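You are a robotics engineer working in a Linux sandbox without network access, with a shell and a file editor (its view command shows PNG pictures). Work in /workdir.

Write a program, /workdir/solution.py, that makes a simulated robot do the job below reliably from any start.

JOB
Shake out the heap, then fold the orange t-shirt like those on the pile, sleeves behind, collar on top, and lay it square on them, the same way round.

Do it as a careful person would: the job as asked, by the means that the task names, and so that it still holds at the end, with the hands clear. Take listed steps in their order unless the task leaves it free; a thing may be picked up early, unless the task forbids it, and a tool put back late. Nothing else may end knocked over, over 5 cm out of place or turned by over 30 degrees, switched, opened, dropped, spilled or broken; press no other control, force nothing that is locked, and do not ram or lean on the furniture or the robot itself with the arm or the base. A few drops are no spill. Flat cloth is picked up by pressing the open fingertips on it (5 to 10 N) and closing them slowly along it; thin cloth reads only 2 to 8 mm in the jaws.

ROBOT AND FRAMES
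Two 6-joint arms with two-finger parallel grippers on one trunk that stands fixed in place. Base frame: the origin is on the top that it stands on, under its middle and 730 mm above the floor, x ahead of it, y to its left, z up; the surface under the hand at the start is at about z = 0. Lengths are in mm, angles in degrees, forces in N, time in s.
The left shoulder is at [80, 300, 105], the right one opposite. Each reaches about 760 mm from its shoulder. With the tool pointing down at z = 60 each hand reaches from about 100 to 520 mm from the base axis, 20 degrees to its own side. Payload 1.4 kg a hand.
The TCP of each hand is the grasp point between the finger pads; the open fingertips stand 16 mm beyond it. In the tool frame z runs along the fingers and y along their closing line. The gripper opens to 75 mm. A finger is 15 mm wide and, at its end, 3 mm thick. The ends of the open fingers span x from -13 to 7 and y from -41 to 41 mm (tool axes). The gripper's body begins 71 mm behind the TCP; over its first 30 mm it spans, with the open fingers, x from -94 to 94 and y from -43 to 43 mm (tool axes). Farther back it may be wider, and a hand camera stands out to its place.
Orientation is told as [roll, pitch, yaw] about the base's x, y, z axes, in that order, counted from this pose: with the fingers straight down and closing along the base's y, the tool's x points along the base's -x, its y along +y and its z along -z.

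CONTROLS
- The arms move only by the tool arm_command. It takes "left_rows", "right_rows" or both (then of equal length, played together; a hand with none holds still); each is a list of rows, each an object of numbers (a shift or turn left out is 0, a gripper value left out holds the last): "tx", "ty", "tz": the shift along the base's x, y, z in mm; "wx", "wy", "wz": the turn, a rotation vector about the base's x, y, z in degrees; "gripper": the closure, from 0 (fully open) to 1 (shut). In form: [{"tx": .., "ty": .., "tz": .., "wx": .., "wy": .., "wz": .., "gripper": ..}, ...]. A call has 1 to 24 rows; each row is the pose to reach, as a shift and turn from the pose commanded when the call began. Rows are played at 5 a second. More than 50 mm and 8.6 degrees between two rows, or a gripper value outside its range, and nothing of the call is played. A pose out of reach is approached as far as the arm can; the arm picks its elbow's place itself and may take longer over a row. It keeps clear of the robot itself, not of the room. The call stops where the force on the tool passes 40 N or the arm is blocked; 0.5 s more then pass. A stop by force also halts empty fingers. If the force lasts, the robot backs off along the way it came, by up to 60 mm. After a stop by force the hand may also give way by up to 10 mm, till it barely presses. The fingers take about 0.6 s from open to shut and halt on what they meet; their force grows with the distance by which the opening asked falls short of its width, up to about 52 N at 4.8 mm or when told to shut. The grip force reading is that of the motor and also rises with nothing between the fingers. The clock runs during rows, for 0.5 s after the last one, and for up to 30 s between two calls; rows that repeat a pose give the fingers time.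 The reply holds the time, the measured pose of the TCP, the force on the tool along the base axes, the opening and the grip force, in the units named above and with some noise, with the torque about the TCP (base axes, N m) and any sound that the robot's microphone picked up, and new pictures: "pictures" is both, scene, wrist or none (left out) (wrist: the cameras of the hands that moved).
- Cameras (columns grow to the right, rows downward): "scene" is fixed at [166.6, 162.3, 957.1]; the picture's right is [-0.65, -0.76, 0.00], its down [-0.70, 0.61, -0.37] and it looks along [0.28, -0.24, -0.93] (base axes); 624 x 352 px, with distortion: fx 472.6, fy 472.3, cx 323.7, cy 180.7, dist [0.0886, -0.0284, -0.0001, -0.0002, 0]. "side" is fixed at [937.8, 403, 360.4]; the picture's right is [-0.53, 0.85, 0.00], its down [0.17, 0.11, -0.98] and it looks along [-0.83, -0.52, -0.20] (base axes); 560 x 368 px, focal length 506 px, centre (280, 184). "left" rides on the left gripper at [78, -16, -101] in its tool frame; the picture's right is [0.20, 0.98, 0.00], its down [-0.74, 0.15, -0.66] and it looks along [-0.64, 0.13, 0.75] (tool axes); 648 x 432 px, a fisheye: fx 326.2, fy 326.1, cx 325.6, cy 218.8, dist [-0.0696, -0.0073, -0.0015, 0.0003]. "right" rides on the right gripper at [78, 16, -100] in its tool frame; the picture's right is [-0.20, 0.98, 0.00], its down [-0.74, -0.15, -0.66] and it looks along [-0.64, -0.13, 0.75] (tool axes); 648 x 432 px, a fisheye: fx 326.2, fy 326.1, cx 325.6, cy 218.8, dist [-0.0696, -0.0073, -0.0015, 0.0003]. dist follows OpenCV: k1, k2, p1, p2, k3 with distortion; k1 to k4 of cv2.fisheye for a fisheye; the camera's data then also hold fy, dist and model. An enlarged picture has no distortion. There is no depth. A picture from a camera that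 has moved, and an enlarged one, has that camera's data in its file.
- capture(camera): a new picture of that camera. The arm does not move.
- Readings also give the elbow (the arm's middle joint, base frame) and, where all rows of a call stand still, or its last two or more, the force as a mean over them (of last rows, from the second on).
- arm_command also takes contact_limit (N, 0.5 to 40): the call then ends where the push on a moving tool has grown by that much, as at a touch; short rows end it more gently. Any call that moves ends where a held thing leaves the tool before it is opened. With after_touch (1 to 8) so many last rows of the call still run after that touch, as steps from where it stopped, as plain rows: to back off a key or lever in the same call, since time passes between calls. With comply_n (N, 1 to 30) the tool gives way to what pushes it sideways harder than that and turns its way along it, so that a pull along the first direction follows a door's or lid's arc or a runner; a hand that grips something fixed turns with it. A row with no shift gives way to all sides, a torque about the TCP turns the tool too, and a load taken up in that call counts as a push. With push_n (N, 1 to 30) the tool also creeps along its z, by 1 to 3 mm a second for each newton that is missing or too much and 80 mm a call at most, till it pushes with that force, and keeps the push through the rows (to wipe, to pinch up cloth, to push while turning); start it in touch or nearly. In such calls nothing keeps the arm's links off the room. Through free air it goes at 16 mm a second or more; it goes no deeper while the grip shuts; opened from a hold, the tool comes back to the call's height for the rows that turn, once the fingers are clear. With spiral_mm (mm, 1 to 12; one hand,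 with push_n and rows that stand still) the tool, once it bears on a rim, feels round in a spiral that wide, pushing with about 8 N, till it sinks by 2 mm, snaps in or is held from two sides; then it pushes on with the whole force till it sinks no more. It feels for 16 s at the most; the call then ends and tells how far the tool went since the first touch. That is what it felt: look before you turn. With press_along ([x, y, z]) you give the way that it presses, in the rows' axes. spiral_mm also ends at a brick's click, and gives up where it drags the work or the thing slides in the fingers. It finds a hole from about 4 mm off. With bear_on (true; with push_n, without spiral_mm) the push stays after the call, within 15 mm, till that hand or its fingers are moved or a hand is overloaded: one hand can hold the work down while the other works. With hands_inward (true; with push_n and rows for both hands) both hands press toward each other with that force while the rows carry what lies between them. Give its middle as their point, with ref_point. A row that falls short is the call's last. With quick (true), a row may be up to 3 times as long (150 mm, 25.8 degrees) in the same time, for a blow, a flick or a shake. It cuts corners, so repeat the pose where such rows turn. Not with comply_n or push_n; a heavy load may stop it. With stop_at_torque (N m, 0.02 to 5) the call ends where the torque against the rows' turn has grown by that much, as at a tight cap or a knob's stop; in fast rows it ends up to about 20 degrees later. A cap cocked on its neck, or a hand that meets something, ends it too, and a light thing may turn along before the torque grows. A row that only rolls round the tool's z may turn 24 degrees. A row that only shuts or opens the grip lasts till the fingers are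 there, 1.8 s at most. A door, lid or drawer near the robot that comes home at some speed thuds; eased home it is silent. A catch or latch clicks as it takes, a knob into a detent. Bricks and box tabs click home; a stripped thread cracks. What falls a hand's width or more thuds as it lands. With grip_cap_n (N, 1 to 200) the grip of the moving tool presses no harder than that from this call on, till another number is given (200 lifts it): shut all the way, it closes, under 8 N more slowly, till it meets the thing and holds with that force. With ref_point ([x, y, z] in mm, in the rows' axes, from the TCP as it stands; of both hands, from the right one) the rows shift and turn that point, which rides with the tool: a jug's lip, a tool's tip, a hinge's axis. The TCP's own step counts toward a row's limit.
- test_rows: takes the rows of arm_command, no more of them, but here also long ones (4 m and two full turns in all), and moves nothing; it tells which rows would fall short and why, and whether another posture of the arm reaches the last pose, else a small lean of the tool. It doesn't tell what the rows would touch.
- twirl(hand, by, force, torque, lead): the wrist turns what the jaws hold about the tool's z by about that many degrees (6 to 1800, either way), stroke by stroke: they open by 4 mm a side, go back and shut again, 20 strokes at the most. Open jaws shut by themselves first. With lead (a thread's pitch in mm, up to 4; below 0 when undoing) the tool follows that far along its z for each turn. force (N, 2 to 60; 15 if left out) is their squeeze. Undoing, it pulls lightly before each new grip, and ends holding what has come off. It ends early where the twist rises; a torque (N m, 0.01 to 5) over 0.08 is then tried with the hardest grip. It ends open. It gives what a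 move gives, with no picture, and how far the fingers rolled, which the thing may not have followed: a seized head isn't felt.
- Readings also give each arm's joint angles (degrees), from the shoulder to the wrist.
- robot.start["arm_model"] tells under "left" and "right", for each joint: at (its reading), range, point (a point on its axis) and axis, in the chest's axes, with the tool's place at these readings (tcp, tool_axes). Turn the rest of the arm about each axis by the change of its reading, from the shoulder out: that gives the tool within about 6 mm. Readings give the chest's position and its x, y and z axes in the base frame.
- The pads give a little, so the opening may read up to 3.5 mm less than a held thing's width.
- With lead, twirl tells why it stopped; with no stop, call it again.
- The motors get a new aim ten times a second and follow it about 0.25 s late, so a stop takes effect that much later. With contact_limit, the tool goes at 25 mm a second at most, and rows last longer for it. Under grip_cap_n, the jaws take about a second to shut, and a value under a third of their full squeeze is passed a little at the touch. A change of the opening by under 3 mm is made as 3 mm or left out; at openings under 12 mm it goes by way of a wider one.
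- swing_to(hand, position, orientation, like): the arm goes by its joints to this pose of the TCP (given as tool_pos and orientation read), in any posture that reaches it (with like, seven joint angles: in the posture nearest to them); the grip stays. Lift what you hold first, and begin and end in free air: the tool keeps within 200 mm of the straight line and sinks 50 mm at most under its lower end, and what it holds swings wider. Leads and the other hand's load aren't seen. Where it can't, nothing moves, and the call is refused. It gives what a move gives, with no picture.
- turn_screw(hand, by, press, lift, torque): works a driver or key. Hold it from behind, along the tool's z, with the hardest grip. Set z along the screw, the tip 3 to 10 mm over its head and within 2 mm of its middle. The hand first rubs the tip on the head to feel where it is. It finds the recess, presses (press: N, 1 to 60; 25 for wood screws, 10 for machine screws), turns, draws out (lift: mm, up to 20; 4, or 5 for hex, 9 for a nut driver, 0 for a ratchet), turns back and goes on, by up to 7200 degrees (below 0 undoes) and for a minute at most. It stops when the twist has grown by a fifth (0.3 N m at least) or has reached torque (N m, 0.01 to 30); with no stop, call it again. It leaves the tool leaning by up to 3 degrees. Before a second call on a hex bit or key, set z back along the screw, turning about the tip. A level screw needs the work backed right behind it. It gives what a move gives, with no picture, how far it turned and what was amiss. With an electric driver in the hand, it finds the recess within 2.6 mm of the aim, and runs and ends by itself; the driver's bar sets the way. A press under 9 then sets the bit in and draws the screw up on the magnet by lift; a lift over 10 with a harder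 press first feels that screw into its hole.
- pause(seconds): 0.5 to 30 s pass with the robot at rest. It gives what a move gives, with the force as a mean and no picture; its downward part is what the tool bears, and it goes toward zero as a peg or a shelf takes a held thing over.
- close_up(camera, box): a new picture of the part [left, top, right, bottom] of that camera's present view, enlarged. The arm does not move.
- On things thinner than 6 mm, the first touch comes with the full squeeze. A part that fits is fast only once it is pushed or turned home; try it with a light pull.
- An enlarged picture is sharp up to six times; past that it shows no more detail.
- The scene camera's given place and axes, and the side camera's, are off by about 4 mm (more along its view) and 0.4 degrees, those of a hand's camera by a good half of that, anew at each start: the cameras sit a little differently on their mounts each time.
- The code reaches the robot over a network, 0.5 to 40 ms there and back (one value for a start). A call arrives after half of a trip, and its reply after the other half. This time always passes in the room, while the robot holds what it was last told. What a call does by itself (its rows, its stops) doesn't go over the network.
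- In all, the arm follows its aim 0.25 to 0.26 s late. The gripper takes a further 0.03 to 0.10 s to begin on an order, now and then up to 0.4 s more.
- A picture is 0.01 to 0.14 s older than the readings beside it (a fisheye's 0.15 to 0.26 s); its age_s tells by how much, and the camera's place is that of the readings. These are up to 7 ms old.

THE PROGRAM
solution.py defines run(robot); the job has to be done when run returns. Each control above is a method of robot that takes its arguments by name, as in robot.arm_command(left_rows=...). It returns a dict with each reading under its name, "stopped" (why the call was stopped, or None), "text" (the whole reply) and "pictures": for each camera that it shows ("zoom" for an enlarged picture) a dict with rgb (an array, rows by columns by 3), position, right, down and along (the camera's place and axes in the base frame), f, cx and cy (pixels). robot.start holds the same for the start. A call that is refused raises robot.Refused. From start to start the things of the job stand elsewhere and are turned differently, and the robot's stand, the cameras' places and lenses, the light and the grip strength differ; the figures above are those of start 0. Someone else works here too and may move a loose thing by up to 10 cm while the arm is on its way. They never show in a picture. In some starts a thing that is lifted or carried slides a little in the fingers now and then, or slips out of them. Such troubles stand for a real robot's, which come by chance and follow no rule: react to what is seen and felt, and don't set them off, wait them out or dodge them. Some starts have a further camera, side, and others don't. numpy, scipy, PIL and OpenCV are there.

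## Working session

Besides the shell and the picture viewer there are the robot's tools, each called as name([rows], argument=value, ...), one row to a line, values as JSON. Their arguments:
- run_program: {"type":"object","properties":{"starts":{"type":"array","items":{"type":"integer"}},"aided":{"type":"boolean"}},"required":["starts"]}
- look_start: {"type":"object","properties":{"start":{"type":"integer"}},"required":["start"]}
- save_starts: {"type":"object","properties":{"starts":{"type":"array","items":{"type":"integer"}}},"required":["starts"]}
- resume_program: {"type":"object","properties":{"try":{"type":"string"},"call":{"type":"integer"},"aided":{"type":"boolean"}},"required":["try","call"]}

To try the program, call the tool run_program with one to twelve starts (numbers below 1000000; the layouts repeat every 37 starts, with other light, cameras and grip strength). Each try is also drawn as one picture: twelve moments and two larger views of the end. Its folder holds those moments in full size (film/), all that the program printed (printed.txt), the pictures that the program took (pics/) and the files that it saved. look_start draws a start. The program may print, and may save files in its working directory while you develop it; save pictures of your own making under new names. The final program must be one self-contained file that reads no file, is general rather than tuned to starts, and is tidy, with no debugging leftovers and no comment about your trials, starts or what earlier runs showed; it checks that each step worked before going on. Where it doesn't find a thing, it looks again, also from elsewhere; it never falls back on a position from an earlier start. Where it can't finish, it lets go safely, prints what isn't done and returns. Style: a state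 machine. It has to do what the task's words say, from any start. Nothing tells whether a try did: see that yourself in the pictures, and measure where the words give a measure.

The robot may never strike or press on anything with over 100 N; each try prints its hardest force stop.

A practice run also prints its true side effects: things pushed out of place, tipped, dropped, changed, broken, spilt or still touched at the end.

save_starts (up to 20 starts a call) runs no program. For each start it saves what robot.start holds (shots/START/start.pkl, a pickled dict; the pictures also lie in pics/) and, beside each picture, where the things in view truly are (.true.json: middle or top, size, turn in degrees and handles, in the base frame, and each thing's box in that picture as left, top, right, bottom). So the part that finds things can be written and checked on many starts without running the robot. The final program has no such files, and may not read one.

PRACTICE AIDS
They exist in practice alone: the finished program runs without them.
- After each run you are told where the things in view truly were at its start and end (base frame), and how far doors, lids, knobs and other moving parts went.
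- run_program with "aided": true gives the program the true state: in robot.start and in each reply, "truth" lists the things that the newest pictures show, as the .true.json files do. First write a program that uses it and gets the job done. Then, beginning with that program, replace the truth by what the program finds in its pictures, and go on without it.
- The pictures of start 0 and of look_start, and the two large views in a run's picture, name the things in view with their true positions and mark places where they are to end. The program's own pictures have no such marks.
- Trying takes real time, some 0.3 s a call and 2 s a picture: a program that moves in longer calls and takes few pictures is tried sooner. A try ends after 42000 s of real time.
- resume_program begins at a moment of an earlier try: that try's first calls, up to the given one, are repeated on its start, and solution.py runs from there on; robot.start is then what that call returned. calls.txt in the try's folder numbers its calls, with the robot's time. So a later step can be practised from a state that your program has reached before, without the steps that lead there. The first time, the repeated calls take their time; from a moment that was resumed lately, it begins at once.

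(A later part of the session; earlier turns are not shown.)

```bash
cd /workdir; cat dev/src/d_look.py dev/src/e_hold.py
```

```text
# ---------------------------------------------------------------- looking

# Postures from which a hand's camera sees the marks and, between them, everything within the arm's reach.
SURVEY = np.array([
    [8, 23, 35, 67, 77, -109], [38, -10, 111, 76, 145, -95], [38, -36, 130, 76, 143, -77],
    [1, -29, 126, 70, 138, -91], [-67, -19, 118, 71, 130, -63], [-106, -26, 107, 77, 132, -107],
    [-111, -41, 99, 76, 100, 109], [-47, -30, 97, 80, 21, 108], [-25, -41, 131, 71, 23, 80],
    [-4, -17, 94, 63, 81, 106], [26, 13, 105, -2, 24, 107], [44, 4, 102, -14, 24, 104],
    [58, 13, 76, 80, 84, 93], [42, -4, 107, 78, 34, 73], [39, -17, 110, 78, 57, 28],
    [46, 23, 53, 77, 76, -49], [51, 16, 71, 60, 60, -62]], float)


def redness(tint):
    return tint[..., 0] - tint[..., 1]


def blueness(tint):
    return tint[..., 2] - tint[..., 1]


def is_table(tint):
    return (np.abs(redness(tint)) < 0.11) & (np.abs(blueness(tint)) < 0.13) & (tint[..., 1] > -0.9)


def is_orange(tint):
    return (redness(tint) > 0.46) & (blueness(tint) < -0.1)


def is_blue(tint):
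    return blueness(tint) - redness(tint) > 0.3


def disc(radius):
    return cv2.getStructuringElement(cv2.MORPH_ELLIPSE, (2 * radius + 1,) * 2)


def opened(mask, radius):
    return cv2.morphologyEx(mask.astype(np.uint8), cv2.MORPH_OPEN, disc(radius)) > 0


def closed(mask, radius):
    return cv2.morphologyEx(mask.astype(np.uint8), cv2.MORPH_CLOSE, disc(radius)) > 0


def depth_in(mask, step):
    """Distance from a mask's border, positive inside."""
    inner, outer = (cv2.distanceTransform(m.astype(np.uint8), cv2.DIST_L2, 5) for m in (mask, ~mask))
    return np.where(mask, inner - 0.5, 0.5 - outer) * step


class Mosaic:
    """Several views laid on one level patch. Colours are tints: logarithms relative to the table's colour."""

    def __init__(self, eyes, views, grid, z):
        self.grid = grid
        pictures, self.details = map(np.array, zip(*(grid.picture(eyes.rig, view, z) for view in views)))
        self.tints = np.log(pictures + 4.0) - np.array([eyes.table_colour[v.hand] for v in views])[:, None, None]
        self.seen = self.details.max(0) > 0.1
        weights = self.details ** 6 + 1e-20
        self.tint = (self.tints * weights[..., None]).sum(0) / weights.sum(0)[..., None]

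    def share(self, test):
        return (test(self.tints) * self.details ** 2).sum(0) / ((self.details ** 2).sum(0) + 1e-9) * self.seen

    def mask(self, test):
        """Where all good views agree on the colour; this leaves out what a raised thing only hides."""
        return (test(self.tints) | (self.details < 0.55 * self.details.max(0))).all(0) & self.seen


class Eyes:
    """Chooses where to look from, and takes the views."""

    def __init__(self, rig):
        self.rig, self.table_colour = rig, {}
        self.postures = rig.random.uniform([-130, -45, 35, -50, 18, -110], [160, 70, 150, 83, 162, 110], (45000, 6))
        arm = rig.arms["left"]
        balls, (origins, axes) = arm.balls(self.postures), rig.cameras["left"].place(arm, self.postures)
        high = ((balls[:, FROM_ELBOW, 2] - BALL_RADII[FROM_ELBOW]).min(1) > 175) & (origins[:, 2] > 330) & (axes[:, 2, 2] < -0.3)
        beside_mast = (np.hypot(np.maximum(balls[..., 0], 0.0), balls[..., 1]) - BALL_RADII).min(1)
        clear = (own_gap(balls) > 50) & (beside_mast > 100)
        self.postures = self.postures[high & clear & (balls[..., 1].min(1) > -100)]

    def survey(self, hand, jitter=0.0):
        postures = np.clip(SURVEY + self.rig.random.uniform(-jitter, jitter, SURVEY.shape), JOINT_LOW, JOINT_HIGH)
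        return [self.rig.photograph(hand, q) for q in postures]

    def learn_colours(self, views):
        grid = Grid([[0.0, -180.0], [260.0, 180.0]], 0.0, 6.0)
        for hand in HANDS:
            pictures = [grid.picture(self.rig, view, 0.0) for view in views if view.hand == hand]
            colours = np.log(np.concatenate([rgb[detail > 0] for rgb, detail in pictures]) + 4.0)
            self.table_colour[hand] = np.median(colours - colours[:, 1:2], 0) + np.median(colours[:, 1])

    def prospects(self, points):
        """For each hand and posture and each point: the size of a pixel there, and the slope of the line of sight."""
        sizes, slopes = [], []
        for hand in HANDS:
            origins, _, margins = sighting(self.rig, hand, {hand: self.postures, OTHER[hand]: PARK}, points)
            away = points - origins[:, None]
            size = norm(away) ** 2 / -away[..., 2] / self.rig.cameras[hand].focal[0]
            sizes.append(np.where(margins > 8, size, 30.0))
            slopes.append(away[..., :2] / -away[..., 2:])
        return np.concatenate(sizes), np.concatenate(slopes)

    def photograph(self, prospect):
        hand, posture = divmod(int(prospect), len(self.postures))
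        return self.rig.photograph(HANDS[hand], self.postures[posture])

    def look(self, points, count, z=0.0):
        """Views that show edges of any direction at these points sharply, and not from behind."""
        sizes, slopes = self.prospects(at_height(points, z))
        behind = np.maximum(slopes @ heading(np.arange(0.0, 360.0, 90.0)).T, 0.0)
        blurs, chosen = (2.0 * sizes[..., None] + 8.0 * behind).reshape(len(sizes), -1), [0] * count
        for i in list(range(count)) * 2:
            others = blurs[chosen[:i] + chosen[i + 1:]].min(0, initial=60.0)
            chosen[i] = np.minimum(blurs, others).sum(1).argmin()
        return [self.photograph(prospect) for prospect in sorted(set(chosen))]

    def look_down(self, edge, outward, z):
        """A view from straight over an edge, in which what stands out shows alike at every height."""
        sizes, slopes = self.prospects(at_height(np.vstack([edge + shift * outward for shift in (-50.0, 50.0)]), z))
        return self.photograph((sizes.mean(1) + 8.0 * np.abs(slopes.mean(1) @ outward + 0.05)).argmin())


# ---------------------------------------------------------------- the table

PILE_TOP = 50.0


class Table:
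    """Where the table is free for the shirt, and how high a hand has to stay elsewhere."""

    def __init__(self):
        self.grid = Grid([[-620.0, -980.0], [900.0, 980.0]], 0.0, 6.0)
        self.bare = np.zeros(self.grid.shape, bool)
        self.heights, self.awkward_lanes = None, []
        self.inland = self.clearance = self.room = None     # distances from the edge, from things, and from anything

    def chart(self, eyes, views):
        mosaic = Mosaic(eyes, views, self.grid, 0.0)
        bare = mosaic.share(lambda tint: is_table(tint) | is_orange(tint)) > 0.3
        if self.inland is None:
            border = self.grid.outline(opened(mosaic.share(is_table) > 0.5, 3))
            if border is None:
                raise Setback("the table is not in sight")
            self.inland = depth_in(self.grid.fill(cv2.convexHull(border.astype(np.float32))[:, 0]), self.grid.step)
            self.bare = bare
        self.bare = np.where(mosaic.details.max(0) > 0.42, bare, self.bare) & (self.inland > 0)
        plates = (np.abs(np.abs(self.grid.points - [60.0, 0.0]) - [0.0, 300.0]) < [40.0, 104.0]).all(-1)
        free = opened(closed(self.bare | plates, 2), 2)
        self.room = depth_in(free & ~plates, self.grid.step)
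        self.clearance = depth_in((free | (self.inland < 20)) & ~plates, self.grid.step)
        by_pile = depth_in(opened(mosaic.share(is_blue) > 0.6, 3), self.grid.step) > -75.0
        heights = np.select([self.inland < -80, free | (self.inland < 10), by_pile], [150.0, 0.0, PILE_TOP - 4.0], 66.0)
        self.heights = cv2.dilate(heights, disc(5))
        return mosaic

    def has_changed(self, sight):
        """Whether something stands beside the shirt where the table was bare."""
        strange = sight.mosaic.mask(lambda tint: ~is_table(tint) & ~is_orange(tint)) & (sight.depth < -20.0)
        return opened(strange & (self.grid.sample(self.room, sight.grid.points) > 25.0), 6).any()


# ---------------------------------------------------------------- planning how a hand is held

FINGERTIP = np.array([-3.0, 0.0, 16.0])
HOVER = 115.0
ARMS_APART = 16.0
# The attitudes to choose from: a twist, a lean that keeps both fingertips level, and a roll that does not.
ATTITUDE_TICKS = np.arange(-180.0, 180.0, 15.0), np.arange(-100.0, 101.0, 10.0), np.arange(-90.0, 91.0, 15.0)
TWIST, LEAN, ROLL = (ticks.ravel() for ticks in np.meshgrid(*ATTITUDE_TICKS, indexing="ij"))
ATTITUDES = turn(2, TWIST) @ Rotation.from_rotvec(np.c_[ROLL, LEAN, 0 * ROLL], degrees=True).as_matrix() @ FINGERS_DOWN
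CHANGE_COSTS = [(wrap(ticks[:, None] - ticks) / scale) ** 2 for ticks, scale in zip(ATTITUDE_TICKS, (15.0, 36.0, 36.0))]


@dataclass
class Stroke:
    """What one hand does: it pinches at the first point of a way, and lets go at the last."""
    way: np.ndarray             # places of the fingertips
    across: np.ndarray          # heading of the line in which the fingers should close, for all points or for each
    leeway: float = 90.0        # by how much that heading may be off at the pinch
    slant: np.ndarray = 0.0     # how far the fingers point along that heading instead of down
    opening: float = 45.0
    wipe: np.ndarray = 0.0      # shift of the opened fingers before they rise
    press: float = 7.0          # in newtons
    smooths: bool = False       # whether the fingers also press as they open, to spread what they have gathered
    pinches: bool = True        # if not, the way begins where the hand is
    lets_go: bool = True

    def stations(self):
        """The way with two places of approach and three of retreat, and the wanted turn of the hand at each."""
        first, last = self.way[0], self.way[-1] + self.wipe
        approach = [at_height(first, max(HOVER, first[2] + 80.0)), first + 36.0 * UP] if self.pinches else [first] * 2
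        retreat = [last + 30.0 * UP, at_height(last, max(HOVER, last[2] + 60.0))] if self.lets_go else [last] * 2
        across, slant = (np.pad(np.broadcast_to(v, len(self.way)), (2, 3), "edge") for v in (self.across, self.slant))
        return np.vstack([approach, self.way, last, retreat]), turn(2, across) @ turn(1, -slant)


class Route:
    """All postures in which a hand can pass the stations of a stroke, and the cheapest chain of them."""

    def __init__(self, hands, hand, stroke):
        self.stroke, self.arm = stroke, hands.rig.arms[hand]
        tips, turns = stroke.stations()
        axes = turns[:, None] @ ATTITUDES
        self.choices = self.arm.joints(tips[:, None] - axes @ FINGERTIP, axes)
        self.reached = ~np.isnan(self.choices[..., 0])
        self.choice_balls = self.arm.balls(self.choices[self.reached]).astype(np.float32)
        self.stiffness = 60.0 / np.clip(norm(np.diff(tips, axis=0)), 15.0, 90.0)
        deviation, tilt = np.abs(wrap(TWIST - 90.0, 180.0)), np.hypot(LEAN, ROLL)
        wishes = np.tile((tilt / 120.0) ** 2, (len(tips), 1))
        wishes[-4] += stroke.lets_go * ((tilt / 25.0) ** 2 + (deviation / 50.0) ** 2)
        if stroke.pinches:
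            uneven = np.abs(axes[2, :, 2, 1]) > abs(turns[2, 2, 0]) + 0.02
            allowed = ~uneven & (np.abs(ROLL) < 20.0) & (tilt < 55.0) & (deviation <= stroke.leeway)
            wishes[2] = np.where(allowed, (deviation / 30.0) ** 2 + (LEAN / 25.0) ** 2 + (ROLL / 10.0) ** 2, np.inf)
        else:
            wishes[2] = 200.0 * ((axes[2] - self.arm.pose(hands.rig.aim[hand])[1]) ** 2).sum((1, 2))
        leeway = hands.leeway(self.arm, self.choice_balls)
        self.costs = np.where(self.reached, wishes, np.inf)
        self.costs[self.reached] += np.where(leeway > 0.0, np.maximum(18.0 - leeway, 0.0) / 25.0, np.inf)
        self.choose(self.costs)

    def choose(self, costs):
        totals = costs.reshape(-1, *map(len, ATTITUDE_TICKS)).copy()
        for i, stiffness in enumerate(self.stiffness):
            onward = totals[i]
            for changes in CHANGE_COSTS:
                onward = (onward[..., None] + stiffness * changes[:, None, None]).min(0)
            totals[i + 1] += onward
        chain, self.cost = [totals[-1].argmin()], totals[-1].min()
        for total, stiffness in zip(totals[-2::-1], self.stiffness[::-1]):
            changes = sum(np.ix_(*(c[i] for c, i in zip(CHANGE_COSTS, np.unravel_index(chain[0], total.shape)))))
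            chain.insert(0, (total + stiffness * changes).argmin())
        self.postures = self.choices[np.arange(len(chain)), chain]
        self.balls = self.arm.balls(self.postures)

    def avoid(self, other_balls, softness):
        """Choose anew, keeping away from the other arm as it stands at each station."""
        parts = np.split(self.choice_balls, np.cumsum(self.reached.sum(1))[:-1])
        gaps = np.concatenate([arms_gap(part, other) for part, other in zip(parts, other_balls)])
        costs = self.costs.copy()
        costs[self.reached] += (np.maximum(2.0 * ARMS_APART - gaps, 0.0) / softness) ** 2
        self.choose(costs)

    def is_sound(self):
        """Whether the hand also stays on its way, and clear of the robot, between the stations."""
        postures = dense(self.postures, 2)
        places = self.arm.pose(postures)[0]
        return norm(places - dense(places[::2], 2)).max() < 35.0 and own_gap(self.arm.balls(postures)).min() > 15.0


def cost_of(plan):
    return sum(route.cost for route in plan.values())


# ---------------------------------------------------------------- pinching and carrying

class Hands:
    """Plans and makes strokes, with one hand or with both in step. A plan gives the route for each hand."""

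    def __init__(self, rig, table):
        self.rig, self.table = rig, table
        self.misses = 0     # setbacks in a row; they make the next try differ

    def leeway(self, arm, balls):
        """How much more room an arm has than it needs from itself, the mast and what is on the table."""
        hand = balls[..., WRIST_AND_PALM, :]
        over = hand[..., 2] - BALL_RADII[WRIST_AND_PALM] - self.table.grid.sample(self.table.heights, hand)
        return np.minimum(over.min(-1) - 5.0, own_gap(balls) - 20.0)

    def plan(self, strokes):
        """A plan for these strokes with which the arms stay apart; None if there is none."""
        if any(np.isnan(stroke.way).any() for stroke in strokes.values()):
            return None
        if any(len(s.way) > 1 and s.pinches for s in strokes.values()):
            pinches = {h: replace(s, way=s.way[:1], across=np.ravel(s.across)[0], slant=np.ravel(s.slant)[0],
                                  wipe=0.0, lets_go=False) for h, s in strokes.items()}
            if not self.plan(pinches):
                return None
        routes = {hand: Route(self, hand, stroke) for hand, stroke in strokes.items()}
        if np.isinf(cost_of(routes)):
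            return None
        plans = (self.keep_apart({hand: copy.copy(routes[hand]) for hand in order}) for order in itertools.permutations(routes))
        return min(filter(None, plans), key=cost_of, default=None)

    def keep_apart(self, plan):
        """Let the arms give way to each other in turn, ever more firmly; gives the plan if that succeeds."""
        parked = np.tile(PARK, (max(len(route.postures) for route in plan.values()), 1))

        def balls(hand, steps):
            return self.rig.arms[hand].balls(dense(plan[hand].postures if hand in plan else parked, steps))

        for softness, hand in itertools.product((40.0, 20.0, 10.0, 4.0), plan):
            if arms_gap(balls("left", 2), balls("right", 2)).min() < ARMS_APART + 4.0:
                plan[hand].avoid(balls(OTHER[hand], 1), softness)
        apart = arms_gap(balls("left", 2), balls("right", 2)).min() > ARMS_APART
        return plan if apart and all(route.is_sound() for route in plan.values()) else None

    def plan_either(self, *strokes):
        """The best plan for one hand to make the first of these strokes that can be made."""
        for stroke in strokes:
            plans = list(filter(None, (self.plan({hand: stroke}) for hand in HANDS)))
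            if plans:
                return min(plans, key=cost_of)
        return None

    def tip(self, hand):
        p, axes = self.rig.arms[hand].pose(self.rig.aim[hand])
        return p + axes @ FINGERTIP

    def plan_onward(self, ways, across=0.0, **manner):
        """A plan to go on along these ways from where the hands are."""
        return self.plan({hand: Stroke(np.vstack([self.tip(hand), way]), across, pinches=False, **manner)
                          for hand, way in ways.items()})

    def bear_down(self, plan, station, shares):
        """Press at a station while the jaws go through these shares of their opening."""
        for i, share in enumerate(shares):
            # The press changes from row to row, since a row that only works the jaws would wait for them.
            extra = 3.0 * min(self.misses, 1) + i % 2
            aims = {h: [r.arm.pressing(r.postures[station], r.stroke.press + extra)] for h, r in plan.items()}
            self.rig.lead(aims, CREEP, {h: share * r.stroke.opening for h, r in plan.items()})
        self.rig.flush()

    def pinch(self, plan):
        """Press the open fingertips on the cloth and close them."""
        self.rig.travel({**dict.fromkeys(HANDS, PARK), **{h: r.postures[0] for h, r in plan.items()}},
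                        {h: r.stroke.opening for h, r in plan.items()})
        self.rig.stay()
        self.advance(plan, slice(1, 2), STEADY)
        self.advance(plan, slice(2, 3), CREEP)
        self.bear_down(plan, 2, (1.0, 1.0, 0.84, 0.68, 0.52, 0.36, 0.2, 0.0))
        self.advance(plan, slice(2, 3), STEADY)
        self.check_hold(plan)

    def advance(self, plan, part, pace):
        self.rig.lead({hand: route.postures[part] for hand, route in plan.items()}, pace)

    def check_hold(self, plan):
        self.rig.flush()
        if any(self.rig.width(hand) < HELD_WIDTH for hand in plan):
            raise Setback("a hand is empty")

    def let_go(self, plan):
        if any(route.stroke.smooths for route in plan.values()):
            self.bear_down(plan, -4, [0.0, 0.0, *np.linspace(0.2, 1.0, 7), 1.0])
        else:
            self.rig.stay(2, {hand: self.rig.width(hand) + 24.0 for hand in plan})
        self.advance(plan, slice(-3, -1), GENTLE)
        self.advance(plan, slice(-1, None), STEADY)
        self.rig.flush()

    def carry(self, plan, pace):
        self.advance(plan, slice(3, -3), pace)
        self.check_hold(plan)
        self.let_go(plan)

    def make(self, plan, pace):
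        self.pinch(plan)
        self.carry(plan, pace)

    def shift_to(self, heights):
        """Queue a move of these hands straight up or down to these heights, if they can go there."""
        ways = {hand: np.linspace(self.tip(hand), at_height(self.tip(hand), z), 6)[1:] for hand, z in heights.items()}
        if plan := ways and self.plan_onward(ways, lets_go=False):
            self.advance(plan, slice(3, -3), STEADY)

    def set_down(self):
        """From any state: lower what a hand still holds, open, and rise."""
        places = {hand: self.tip(hand) for hand in HANDS}
        floors = {hand: self.table.grid.sample(self.table.heights, places[hand]) + 20.0 for hand in HANDS}
        holding = [hand for hand in HANDS if self.rig.opening[hand] == 0 and self.rig.width(hand) >= HELD_WIDTH]
        self.shift_to({hand: min(places[hand][2], floors[hand] if holding else np.inf) for hand in HANDS})
        self.rig.stay(3, dict.fromkeys(HANDS, 40.0))
        self.shift_to({hand: max(self.tip(hand)[2], HOVER + 20.0) for hand in HANDS})
        self.rig.flush()
```

```bash
cd /workdir; cat dev/src/f_spread.py dev/src/g_shirt.py
```

```text
# ---------------------------------------------------------------- shaking out

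SHAKE_HEIGHT, HANG_HEIGHT = 490.0, 425.0


@dataclass
class Lane:
    """A strip of table along which the hanging shirt is drawn toward the robot."""
    end: np.ndarray
    bearing: float
    run: float

    def place(self, hand, span, out, z):
        along = heading(self.bearing)
        return at_height(self.end + np.multiply.outer(out, along) + NOMINAL[hand].side * span / 2 * left_of(along), z)


def footprint(lengths, half_width, weight):
    """Where laid cloth will lie: how far out from the held edge, how far aside, and how much it matters."""
    return [[out, aside, weight] for out in lengths for aside in (-half_width, 0.0, half_width)]


LOOSE_SHAPE = np.array(footprint((0, 120, 250), 150.0, 1.0) + footprint([340], 60.0, 0.3))
FLAT_SHAPE = np.array(footprint((0, 70, 140, 355), 150.0, 1.5) + footprint([392], 60.0, 0.8)
                      + footprint((230, 300), 232.0, 1.2) + footprint([330], 195.0, 0.8))
EDGE_SHAPE = np.array(footprint([-15], 155.0, 4.0) + footprint((100, 200), 150.0, 0.5))


def rate_edges(table, bearings, shape, step):
    """Places and bearings for a held edge, each with a cost for what the cloth would lie on."""
    ends = Grid([[90.0, -390.0], [330.0, 390.0]], 0.0, step).points.reshape(-1, 2)
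    ends, bearings = np.repeat(ends, len(bearings), 0), np.tile(bearings, len(ends))
    spots = ends[:, None] + shape[:, :1] * heading(bearings)[:, None] + shape[:, 1:2] * heading(bearings + 90)[:, None]
    lack = np.maximum((45.0 - table.clearance) / 25.0, (20.0 - table.inland) / 25.0).clip(min=0.0)
    return ends, bearings, table.grid.sample(lack, spots) ** 2 @ shape[:, 2]


def find_lanes(table, span, shape):
    """Lanes, best first, for cloth of this shape that is held by this span."""
    ends, bearings, costs = rate_edges(table, np.linspace(-48.0, 48.0, 17), shape, 10.0)
    along, aside, runs = heading(bearings), heading(bearings + 90), np.full(len(ends), 450.0)
    for arm in NOMINAL.values():
        hand = ends + arm.side * span / 2 * aside
        offset = hand - arm.foot[:2]
        cramped = [150 - norm(offset), 135 - norm(hand), 45 - table.grid.sample(table.room, hand)]
        edge = ends[:, None] + np.linspace(-135, 135, 7)[:, None] * aside[:, None]
        from_foot = norm(edge - arm.foot[:2]).min(1)
        cramped += [136 - from_foot, 0.3 * (170 - from_foot), 140 - norm(edge).min(1)]
        costs += (np.maximum(cramped, 0.0) ** 2).sum(0) / 50.0
        reach = np.sqrt(np.maximum(665.0 ** 2 - (offset * aside).sum(1) ** 2, 0))
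        runs = np.minimum(runs, reach - (offset * along).sum(1))
        far = ends + 340.0 * along + arm.side * 130.0 * aside
        costs += (np.maximum(norm(far - arm.foot[:2]) - 500.0, 0.0) / 70.0) ** 2
    costs += ((450.0 - runs) / 40.0) ** 2 + (bearings / 60.0) ** 2
    for lane in table.awkward_lanes:
        costs += 5.0 * np.exp(-(norm(ends - lane.end) / 40.0) ** 2 - ((bearings - lane.bearing) / 12.0) ** 2)
    for _ in range(4):
        i = costs.argmin()
        yield Lane(ends[i], bearings[i], runs[i])
        costs[(norm(ends - ends[i]) < 25) & (np.abs(bearings - bearings[i]) < 20)] = np.inf


def lay_down(lane, hand, span):
    share = np.linspace(1.0, 0.0, 9)
    return lane.place(hand, span, lane.run * share, 10.0 + (HANG_HEIGHT - 10.0) * share ** 1.25)


def facing_of(points):
    """The bearing square to the line between the left hand's point and the right hand's."""
    return wrap(angle(points[0] - points[1]) - 90.0)


def abreast(points, middles, facings, span, **manner):
    """Strokes for both hands, which start at these points and then keep this span about a common way."""
    aside = at_height(np.reshape(span, (-1, 1)) / 2 * heading(facings + 90.0), 0.0)
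    manner.setdefault("wipe", at_height(-22.0 * heading(facings[-1]), 2.0))
    return {hand: Stroke(np.vstack([point, (middles + NOMINAL[hand].side * aside)[1:]]), facings, **manner)
            for hand, point in zip(HANDS, points)}


def plan_spread(hands, points, span, shape):
    """A plan to take the shirt at two points (left hand, right hand), lift it over a lane and lay it along it."""
    share, middle, apart = np.linspace(0.0, 1.0, 7), np.mean(points, 0)[:2], norm(points[0] - points[1])
    for lane in find_lanes(hands.table, span, shape):
        lift = at_height(between([middle, lane.place("left", 0.0, 0.6 * lane.run, 0.0)[:2]], share),
                         between([points[:, 2].max() + 70.0, SHAKE_HEIGHT], share ** 0.7))
        middles = np.vstack([at_height(middle, 0.0), lift, lay_down(lane, "left", 0.0)])
        facings = np.pad(between([facing_of(points), lane.bearing], share), (1, 9), "edge")
        spans = np.r_[apart, apart - 16.0 * share, [span] * 9]
        plan = hands.plan(abreast(points, middles, facings, spans))
        if plan:
            return plan, lane
    return None


def plan_swap(hands, points):
    """A plan to lay the held edge down with one end behind the other, so that the hands can change places."""
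    ends, bearings, costs = rate_edges(hands.table, [-90.0, -80.0, -70.0, 70.0, 80.0, 90.0], EDGE_SHAPE, 15.0)
    span, middle = min(norm(points[0] - points[1]), 260.0), np.mean(points, 0)[:2]
    for i in np.argsort(costs + (norm(ends - [310.0, 0.0]) / 40.0) ** 2)[:60:3]:
        along = heading(bearings[i])
        keys = [[*middle, 70.0, facing_of(points)], [*ends[i] + 110.0 * along + [60.0, 0.0], 450.0, bearings[i] / 2],
                [*ends[i] + 170.0 * along, 220.0, bearings[i]], [*ends[i], 10.0, bearings[i]]]
        way = np.vstack([[*middle, 0.0, facing_of(points)], dense(keys, 5)])
        eased = np.interp(np.arange(len(way)), [1, 6], [1.0, 0.0])
        plan = hands.plan(abreast(points, way[:, :3], way[:, 3], span + eased * (norm(points[0] - points[1]) - span)))
        if plan and plan_spread(hands, at_height([plan[h].stroke.way[-1] for h in HANDS[::-1]], 0.0), span, FLAT_SHAPE):
            return plan, Lane(ends[i], bearings[i], 250.0)
    return None


def spread(hands, plan, lane, span, sweep=False):
    """Lift the pinched shirt, draw it taut or to this span, shake it and lay it down."""
    def aloft(width, moves, pace):
        ways = {hand: [lane.place(hand, width, 0.6 * lane.run + out, SHAKE_HEIGHT + up) for out, up in moves] for hand in HANDS}
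        onward = hands.plan_onward(ways, lane.bearing, lets_go=False)
        for i in range(len(moves) if onward else 0):
            hands.advance(onward, slice(3 + i, 4 + i), pace)
        return onward

    hands.advance(plan, slice(3, 4), STEADY)
    hands.advance(plan, slice(4, 10), 70.0)
    while True:
        hands.check_hold(plan)
        width = norm(hands.tip("left") - hands.tip("right"))
        pull = (hands.rig.lag("left") - hands.rig.lag("right"))[:2] @ heading(lane.bearing + 90.0)
        if pull > 20.0 or width > span - 1.0 or not aloft(min(width + 36.0, span), [(0, 0)], STEADY):
            break
    width -= 2.0 * max(pull - 8.0, 0.0)
    aloft(width, [(-50, -80), (40, 0), (-50, -80), (40, 0)], FLICK)
    if sweep:
        aloft(width, [(-120, -30), (-120, -110), (-60, -200), (30, -290), (130, -330), (130, -200), (110, -30)], 70.0)
    for shift, narrowing in itertools.product((0.0, 30.0, 60.0), (0.0, 30.0)):
        moved = replace(lane, end=lane.end + shift * heading(lane.bearing), run=lane.run - 1.5 * shift)
        ways = {hand: lay_down(moved, hand, width - narrowing) for hand in HANDS}
        if onward := hands.plan_onward(ways, lane.bearing, wipe=plan["left"].stroke.wipe):
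            plan = onward
            break
    hands.advance(plan, slice(-12, -11), 70.0)
    hands.advance(plan, slice(-11, -3), STEADY)
    hands.check_hold(plan)
    hands.let_go(plan)


def swings(hand, start, end):
    """Ways between two points round a hand's own foot: a wide one, and one that passes inside the mast."""
    foot = NOMINAL[hand].foot[:2]
    ends = np.array([start[:2], end[:2]]) - foot
    for radius in (norm(ends).mean(), 175.0):
        radii = between([norm(ends[0]), radius, radius, norm(ends[1])], np.linspace(0, 3, 9))
        places = foot + radii[:, None] * heading(np.linspace(*angle(ends), 9))
        yield at_height(places, np.linspace(start[2], end[2], 9))[1:-1]


def plan_fetch(hands, hand, point, lane):
    """A plan to lift the shirt by one point and draw it across the lane, where both hands reach it."""
    foot, middle = NOMINAL[hand].foot[:2], min(0.45 * lane.run, 170.0)
    aloft = foot + unit(point[:2] - foot) * np.clip(norm(point[:2] - foot), 210.0, 450.0)
    raised = np.linspace(point, at_height(aloft, HANG_HEIGHT), 7)
    laid = np.linspace(lane.place(hand, -200.0, middle, SHAKE_HEIGHT), lane.place(hand, 300.0, middle, 25.0), 7)
    for swing in swings(hand, raised[-1], laid[0]):
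        way = np.vstack([raised, swing, laid])
        over_table = hands.table.grid.sample(hands.table.inland, way).min() > 20.0
        if plan := over_table and hands.plan({hand: Stroke(way, NOMINAL[hand].bearing(way) + 90.0)}):
            return plan
    return None


# ---------------------------------------------------------------- the shirt as seen

def mirrored(half):
    """A line that runs from the right side to the left, given by its left half."""
    half = np.array(half, float)
    return np.vstack([half[:0:-1] * [1.0, -1.0], half])


class Pattern:
    """A stretch of outline, with the cloth on its left, as points on and beside it and their depths in the cloth."""

    def __init__(self, corners, margin=3.0):
        lengths = np.r_[0.0, np.cumsum(norm(np.diff(corners, axis=0)))]
        line = between(corners, np.interp(np.linspace(0, lengths[-1], 60), lengths, np.arange(len(corners))))
        inward = left_of(unit(np.gradient(line, axis=0)))
        self.points = np.vstack([line - margin * inward, line + 3.0 * inward])
        self.depths = np.repeat([-margin, 3.0], len(line))
        self.turn_step = np.degrees(1.0 / norm(line).mean())


# The flat shirt, counted from the middle of its hem toward the collar.
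LENGTH, HALF_WIDTH, HALF_STRIP, ARMPIT = 402.0, 152.0, 83.0, 225.0
HEM_END = Pattern(mirrored([[0, 0], [0, HALF_WIDTH - 3], [130, HALF_WIDTH]])[::-1], 20.0)
COLLAR_END = Pattern(mirrored([[0, 0], [2, 30], [13, 53], [-1, 78]]))


class Sight:
    """The outline of the largest thing in a mask of a mosaic."""

    def __init__(self, mosaic, mask):
        self.mosaic, self.grid = mosaic, mosaic.grid
        self.outline = self.grid.outline(opened(closed(mask, 3), 1))
        if self.outline is None or len(self.outline) < 120:
            raise Setback("a shirt is not where it was")
        self.mask = self.grid.fill(self.outline)
        self.depth = depth_in(self.mask, self.grid.step)
        self.points = self.grid.points[self.mask]
        self.area = len(self.points) * self.grid.step ** 2
        in_view = depth_in(np.pad(self.mosaic.seen[1:-1, 1:-1], 1), self.grid.step)
        self.whole = (self.grid.sample(in_view, self.outline) < 4.0).sum() < 30

    def within(self, tip, radius=36.0):
        """A place for a pinch: the middle of the cloth near a point of the outline."""
        return self.points[norm(self.points - tip) < radius].mean(0)

    def tips(self):
        return cv2.approxPolyDP(cv2.convexHull(self.outline.astype(np.float32)), 22.0, True)[:, 0].astype(float)

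    def nearest(self, point):
        return self.outline[norm(self.outline - point).argmin()]

    def tip_near(self, point, outward):
        return self.outline[(self.outline @ unit(outward) - 0.5 * norm(self.outline - point)).argmax()]

    def reach(self, frame, asides):
        """How far ahead the cloth reaches in a frame, at each of these distances aside; NaN where there is none."""
        u, v = frame.local(self.outline).T
        return np.array([max(u[np.abs(v - aside) < 3.0], default=np.nan) for aside in asides])

    def find(self, pattern, near=None):
        """The frame in which a pattern fits the outline best, anywhere or near a given frame, and the misfit."""
        def misfits(poses):
            spots = poses[..., None, :2] + pattern.points @ turn(2, -poses[..., 2])[..., :2, :2]
            return np.sqrt(np.minimum((self.grid.sample(self.depth, spots) - pattern.depths) ** 2, 900.0).mean(-1))

        if near is None:
            origins, bearings = self.outline[::5], np.arange(0.0, 360.0, 6.0)
        else:
            origins, bearings = Grid(near.origin, 54.0, 6.0).points.reshape(-1, 2), near.bearing + np.arange(-24, 25, 6)
        poses = np.c_[np.repeat(origins, len(bearings), 0), np.tile(bearings, len(origins))]
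        poses = poses[np.argsort(misfits(poses))[:24]]
        moves = np.array(list(itertools.product((0, -1, 1, -2, 2), repeat=3))) * [1.0, 1.0, pattern.turn_step]
        for step in (3.0, 2.0, 1.0, 0.5):
            poses = poses + step * moves[misfits(poses[:, None] + step * moves).argmin(1)]
        best = poses[misfits(poses).argmin()]
        return Frame(best[:2], wrap(best[2])), misfits(best)

    def shows_print(self):
        """Whether the light print of the shirt's front shows."""
        tint, inner = self.mosaic.tint, self.depth > 8.0
        light = (tint[..., 1] > np.median(tint[inner][:, 1]) + 0.35) & ~is_orange(tint - [0.04, 0.0, 0.0])
        return (light & inner).sum() > 100


def look_at_shirt(eyes, around, z=3.0, colour=is_orange):
    """Look at the place around these points, and further where the shirt goes on beyond what was seen."""
    around, views, count = np.asarray(around, float)[:, :2], [], 3
    for _ in range(3):
        grid = Grid(around, 30.0, 50.0)
        near = depth_in(grid.fill(cv2.convexHull(around.astype(np.float32))[:, 0]), grid.step) > -30
        views += eyes.look(grid.points[near], count, z)
        mosaic = Mosaic(eyes, views, Grid(around, 150.0, 2.0), z)
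        sight = Sight(mosaic, mosaic.mask(colour))
        if sight.whole:
            break
        around, count = sight.outline + 40.0 * unit(sight.outline - sight.points.mean(0)), 2
    return sight


@dataclass
class Body:
    """The outstretched shirt: its frame leads from the middle of the hem to the middle of the collar."""
    sight: Sight
    frame: Frame
    length: float
    collar_misfit: float

    def outermost(self, side, low, high):
        """The point of the outline farthest out on a side (1 left, -1 right) within a stretch, in the body's frame."""
        local = self.frame.local(self.sight.outline)
        return local[np.where((local[:, 0] > low) & (local[:, 0] < high), side * local[:, 1], -np.inf).argmax()]

    def edges(self, side):
        """How far the cloth reaches to a side, at places from the hem up to the shoulder."""
        return np.array([side * self.outermost(side, u - 4, u + 4)[1] for u in np.linspace(30, self.length - 45, 14)])

    def is_stretched(self):
        return self.collar_misfit < 6.0 and -38.0 < self.length - LENGTH < 28.0

    def is_strip(self):
        left, right = self.edges(1), self.edges(-1)
        even = np.abs(left + right - 2.0 * HALF_STRIP - 6.0).max() < 28.0 and np.abs(left - right)[-6:].mean() < 28.0
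        return even and self.is_stretched()


def trace_body(sight, guess):
    """The body near a guessed frame, whether its sides are folded in or not."""
    collar, misfit = sight.find(COLLAR_END, Frame(guess.place([LENGTH, 0.0]), guess.bearing))
    frame = guess
    for _ in range(2):
        u, v = frame.local(sight.points).T
        hem = np.percentile(u[np.abs(v - np.median(v)) < 60.0], 1) - 4.0
        band = v[(u > hem + 20.0) & (u < hem + 50.0)]
        edges = np.array([np.percentile(band, 99) + 2.0, 2.0 - np.percentile(band, 1)])
        excess = edges - np.where(edges > (HALF_WIDTH + HALF_STRIP) / 2, HALF_WIDTH, HALF_STRIP)
        origin = frame.place([hem, (excess[0] - excess[1]) / 2])
        frame = Frame(origin, angle(collar.origin - origin))
    return Body(sight, frame, norm(collar.origin - frame.origin), misfit)


@dataclass
class Packet:
    """The folded shirt, still face down: its frame leads from the middle of the fold to the collar."""
    sight: Sight
    frame: Frame
    length: float
    width: float

    def is_sound(self):
        size = np.array([self.length, self.width])
        return np.abs(size - 2.0 * FOLDED_HALF).max() < 30.0 and self.sight.area > 0.76 * size.prod()


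def trace_packet(sight, guess):
    """The packet that lies along a guessed frame."""
    stations = np.linspace(*np.percentile(guess.local(sight.points)[:, 0], [12, 80]), 12)
    middles = (sight.reach(guess.turned(90.0), -stations) - sight.reach(guess.turned(-90.0), stations)) / 2
    frame = guess.turned(np.degrees(np.polyfit(stations, middles, 1)[0]))
    low, high = np.percentile(frame.local(sight.points), [0.2, 99.8], axis=0) + [[-1.0], [1.0]]
    return Packet(sight, Frame(frame.place([low[0], (low[1] + high[1]) / 2]), frame.bearing), *(high - low))


# ---------------------------------------------------------------- the pile

# A folded shirt, counted from its middle; the frame leads from the collar to the fold.
PILE_RIM = PILE_TOP - 11.0
FOLDED_HALF = np.array([114.0, 94.0])
FOLDED = Pattern(mirrored([[107, 0], [105, 83], [-89, 90], [-103, 60], [-112, 50], [-102, 25], [-99, 0]]))
NECK_OPENING = Grid([[-85.0, -30.0], [-40.0, 30.0]], 0.0, 5.0).points
CORNERS = np.array([[1.0, 1.0], [1.0, -1.0], [-1.0, -1.0], [-1.0, 1.0]])


def find_pile(eyes, around):
    """The frame of the pile's top shirt. Its collar shows in the outline, and by being darker than the chest."""
    sight = look_at_shirt(eyes, around, PILE_RIM, is_blue)
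    middle, _, bearing = cv2.minAreaRect(sight.outline.astype(np.float32))

    def doubt(fit):
        neck, chest = (sight.grid.sample(sight.mosaic.tint, fit[0].place(k * NECK_OPENING)).mean() for k in (1, -1))
        return fit[1] + 5.0 * (neck - chest)

    pile, misfit = min((sight.find(FOLDED, Frame(np.array(middle), bearing + a)) for a in (0, 90, 180, 270)), key=doubt)
    if misfit > 7.0:
        raise Setback("the pile is not in plain sight")
    return pile


def follow_pile(mosaic, pile):
    """Where the pile has gone, if its top shirt shows outside its place from under the orange one; else None."""
    blue = mosaic.mask(is_blue)
    if opened(blue & (np.abs(pile.local(mosaic.grid.points)) > FOLDED_HALF + 14.0).any(-1), 2).sum() < 150:
        return None
    evidence = 1.0 * blue - (mosaic.seen & ~blue & ~mosaic.mask(is_orange))
    spots = pile.place(Grid(CORNERS * FOLDED_HALF, -6.0, 6.0).points.reshape(-1, 2))
    shifts = Grid([0.0, 0.0], 120.0, 5.0).points.reshape(-1, 2)
    scores = mosaic.grid.sample(evidence, spots + shifts[:, None]).mean(1) - norm(shifts) / 5000.0
    return Frame(pile.origin + shifts[scores.argmax()], pile.bearing)


class Stacked:
    """The shirt on the pile. Its edges are counted round from the fold, and each has a handle near either end."""

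    def __init__(self, sight, pile):
        self.sight, self.frames = sight, [pile.turned(90.0 * i) for i in range(4)]
        middles = np.array([frame.local(sight.points.mean(0))[1:] for frame in self.frames])
        asides = middles + np.outer([56.0, 70.0, 56.0, 70.0], np.linspace(-1.0, 1.0, 11))
        reaches = np.nan_to_num([sight.reach(frame, row) for frame, row in zip(self.frames, asides)])
        self.handles = np.stack([reaches, asides], -1)[:, [0, -1]]
        outermost = np.array([frame.local(sight.outline)[:, 0].max() for frame in self.frames])
        self.overhang = outermost - np.tile(FOLDED_HALF, 2)
        self.bulges = outermost - np.percentile(reaches, 65, axis=1)
        self.skew = np.degrees(np.mean((reaches[:, 0] - reaches[:, -1]) / np.ptp(asides, axis=1)))
        self.fill = sight.area / np.prod(outermost[:2] + outermost[2:])
        collar, self.collar_misfit = sight.find(COLLAR_END, self.frames[2].ahead(100.0))
        self.collar_aside = pile.local(collar.origin)[1] - (outermost[1] - outermost[3]) / 2

    def lacks(self):
        """How far each handle lies inside its place."""
        reaches = self.handles[..., 0]
        least = np.tile(FOLDED_HALF - 9.0, 2)[:, None]
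        return np.maximum((reaches + np.roll(reaches, 2, 0)[:, ::-1]) / 2, least) - reaches

    def is_folded(self):
        oversize = self.overhang[:2] + self.overhang[2:]
        whole = self.sight.shows_print() and self.collar_misfit < 9.0 and self.lacks().max() < 70.0
        return whole and oversize.max() < 45.0

    def flaw(self):
        """The worst departure from a neat shirt that lies square on the pile, as a share of what is allowed."""
        lengths = np.abs([*self.overhang, *(self.overhang[:2] + self.overhang[2:]), self.collar_aside]) / 25.0
        return max(*lengths, *self.bulges / 18.0, abs(self.skew) / 9.0, (1.0 - self.fill) / 0.2,
                   self.collar_misfit / 8.0)


def inspect_pile(eyes, pile):
    """Look down on each edge of the pile, and take the shirt's outline there from that view."""
    corners, outward = pile.place(CORNERS * FOLDED_HALF), heading(pile.bearing + np.arange(0.0, 360.0, 90.0))
    z = PILE_TOP + 8.0
    views = [eyes.look_down(np.linspace(corners[1 - i], corners[-i], 5), outward[i], z) for i in range(4)]
    mosaic = Mosaic(eyes, views, Grid(corners, 150.0, 2.0), z)
    beyond = (mosaic.grid.points - pile.origin) @ outward.T - np.tile(FOLDED_HALF, 2)
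    nearest = (np.moveaxis(beyond, -1, 0) - 1000.0 * (mosaic.details == 0)).argmax(0)
    return Stacked(Sight(mosaic, np.choose(nearest, is_orange(mosaic.tints)) & mosaic.seen), pile)
```

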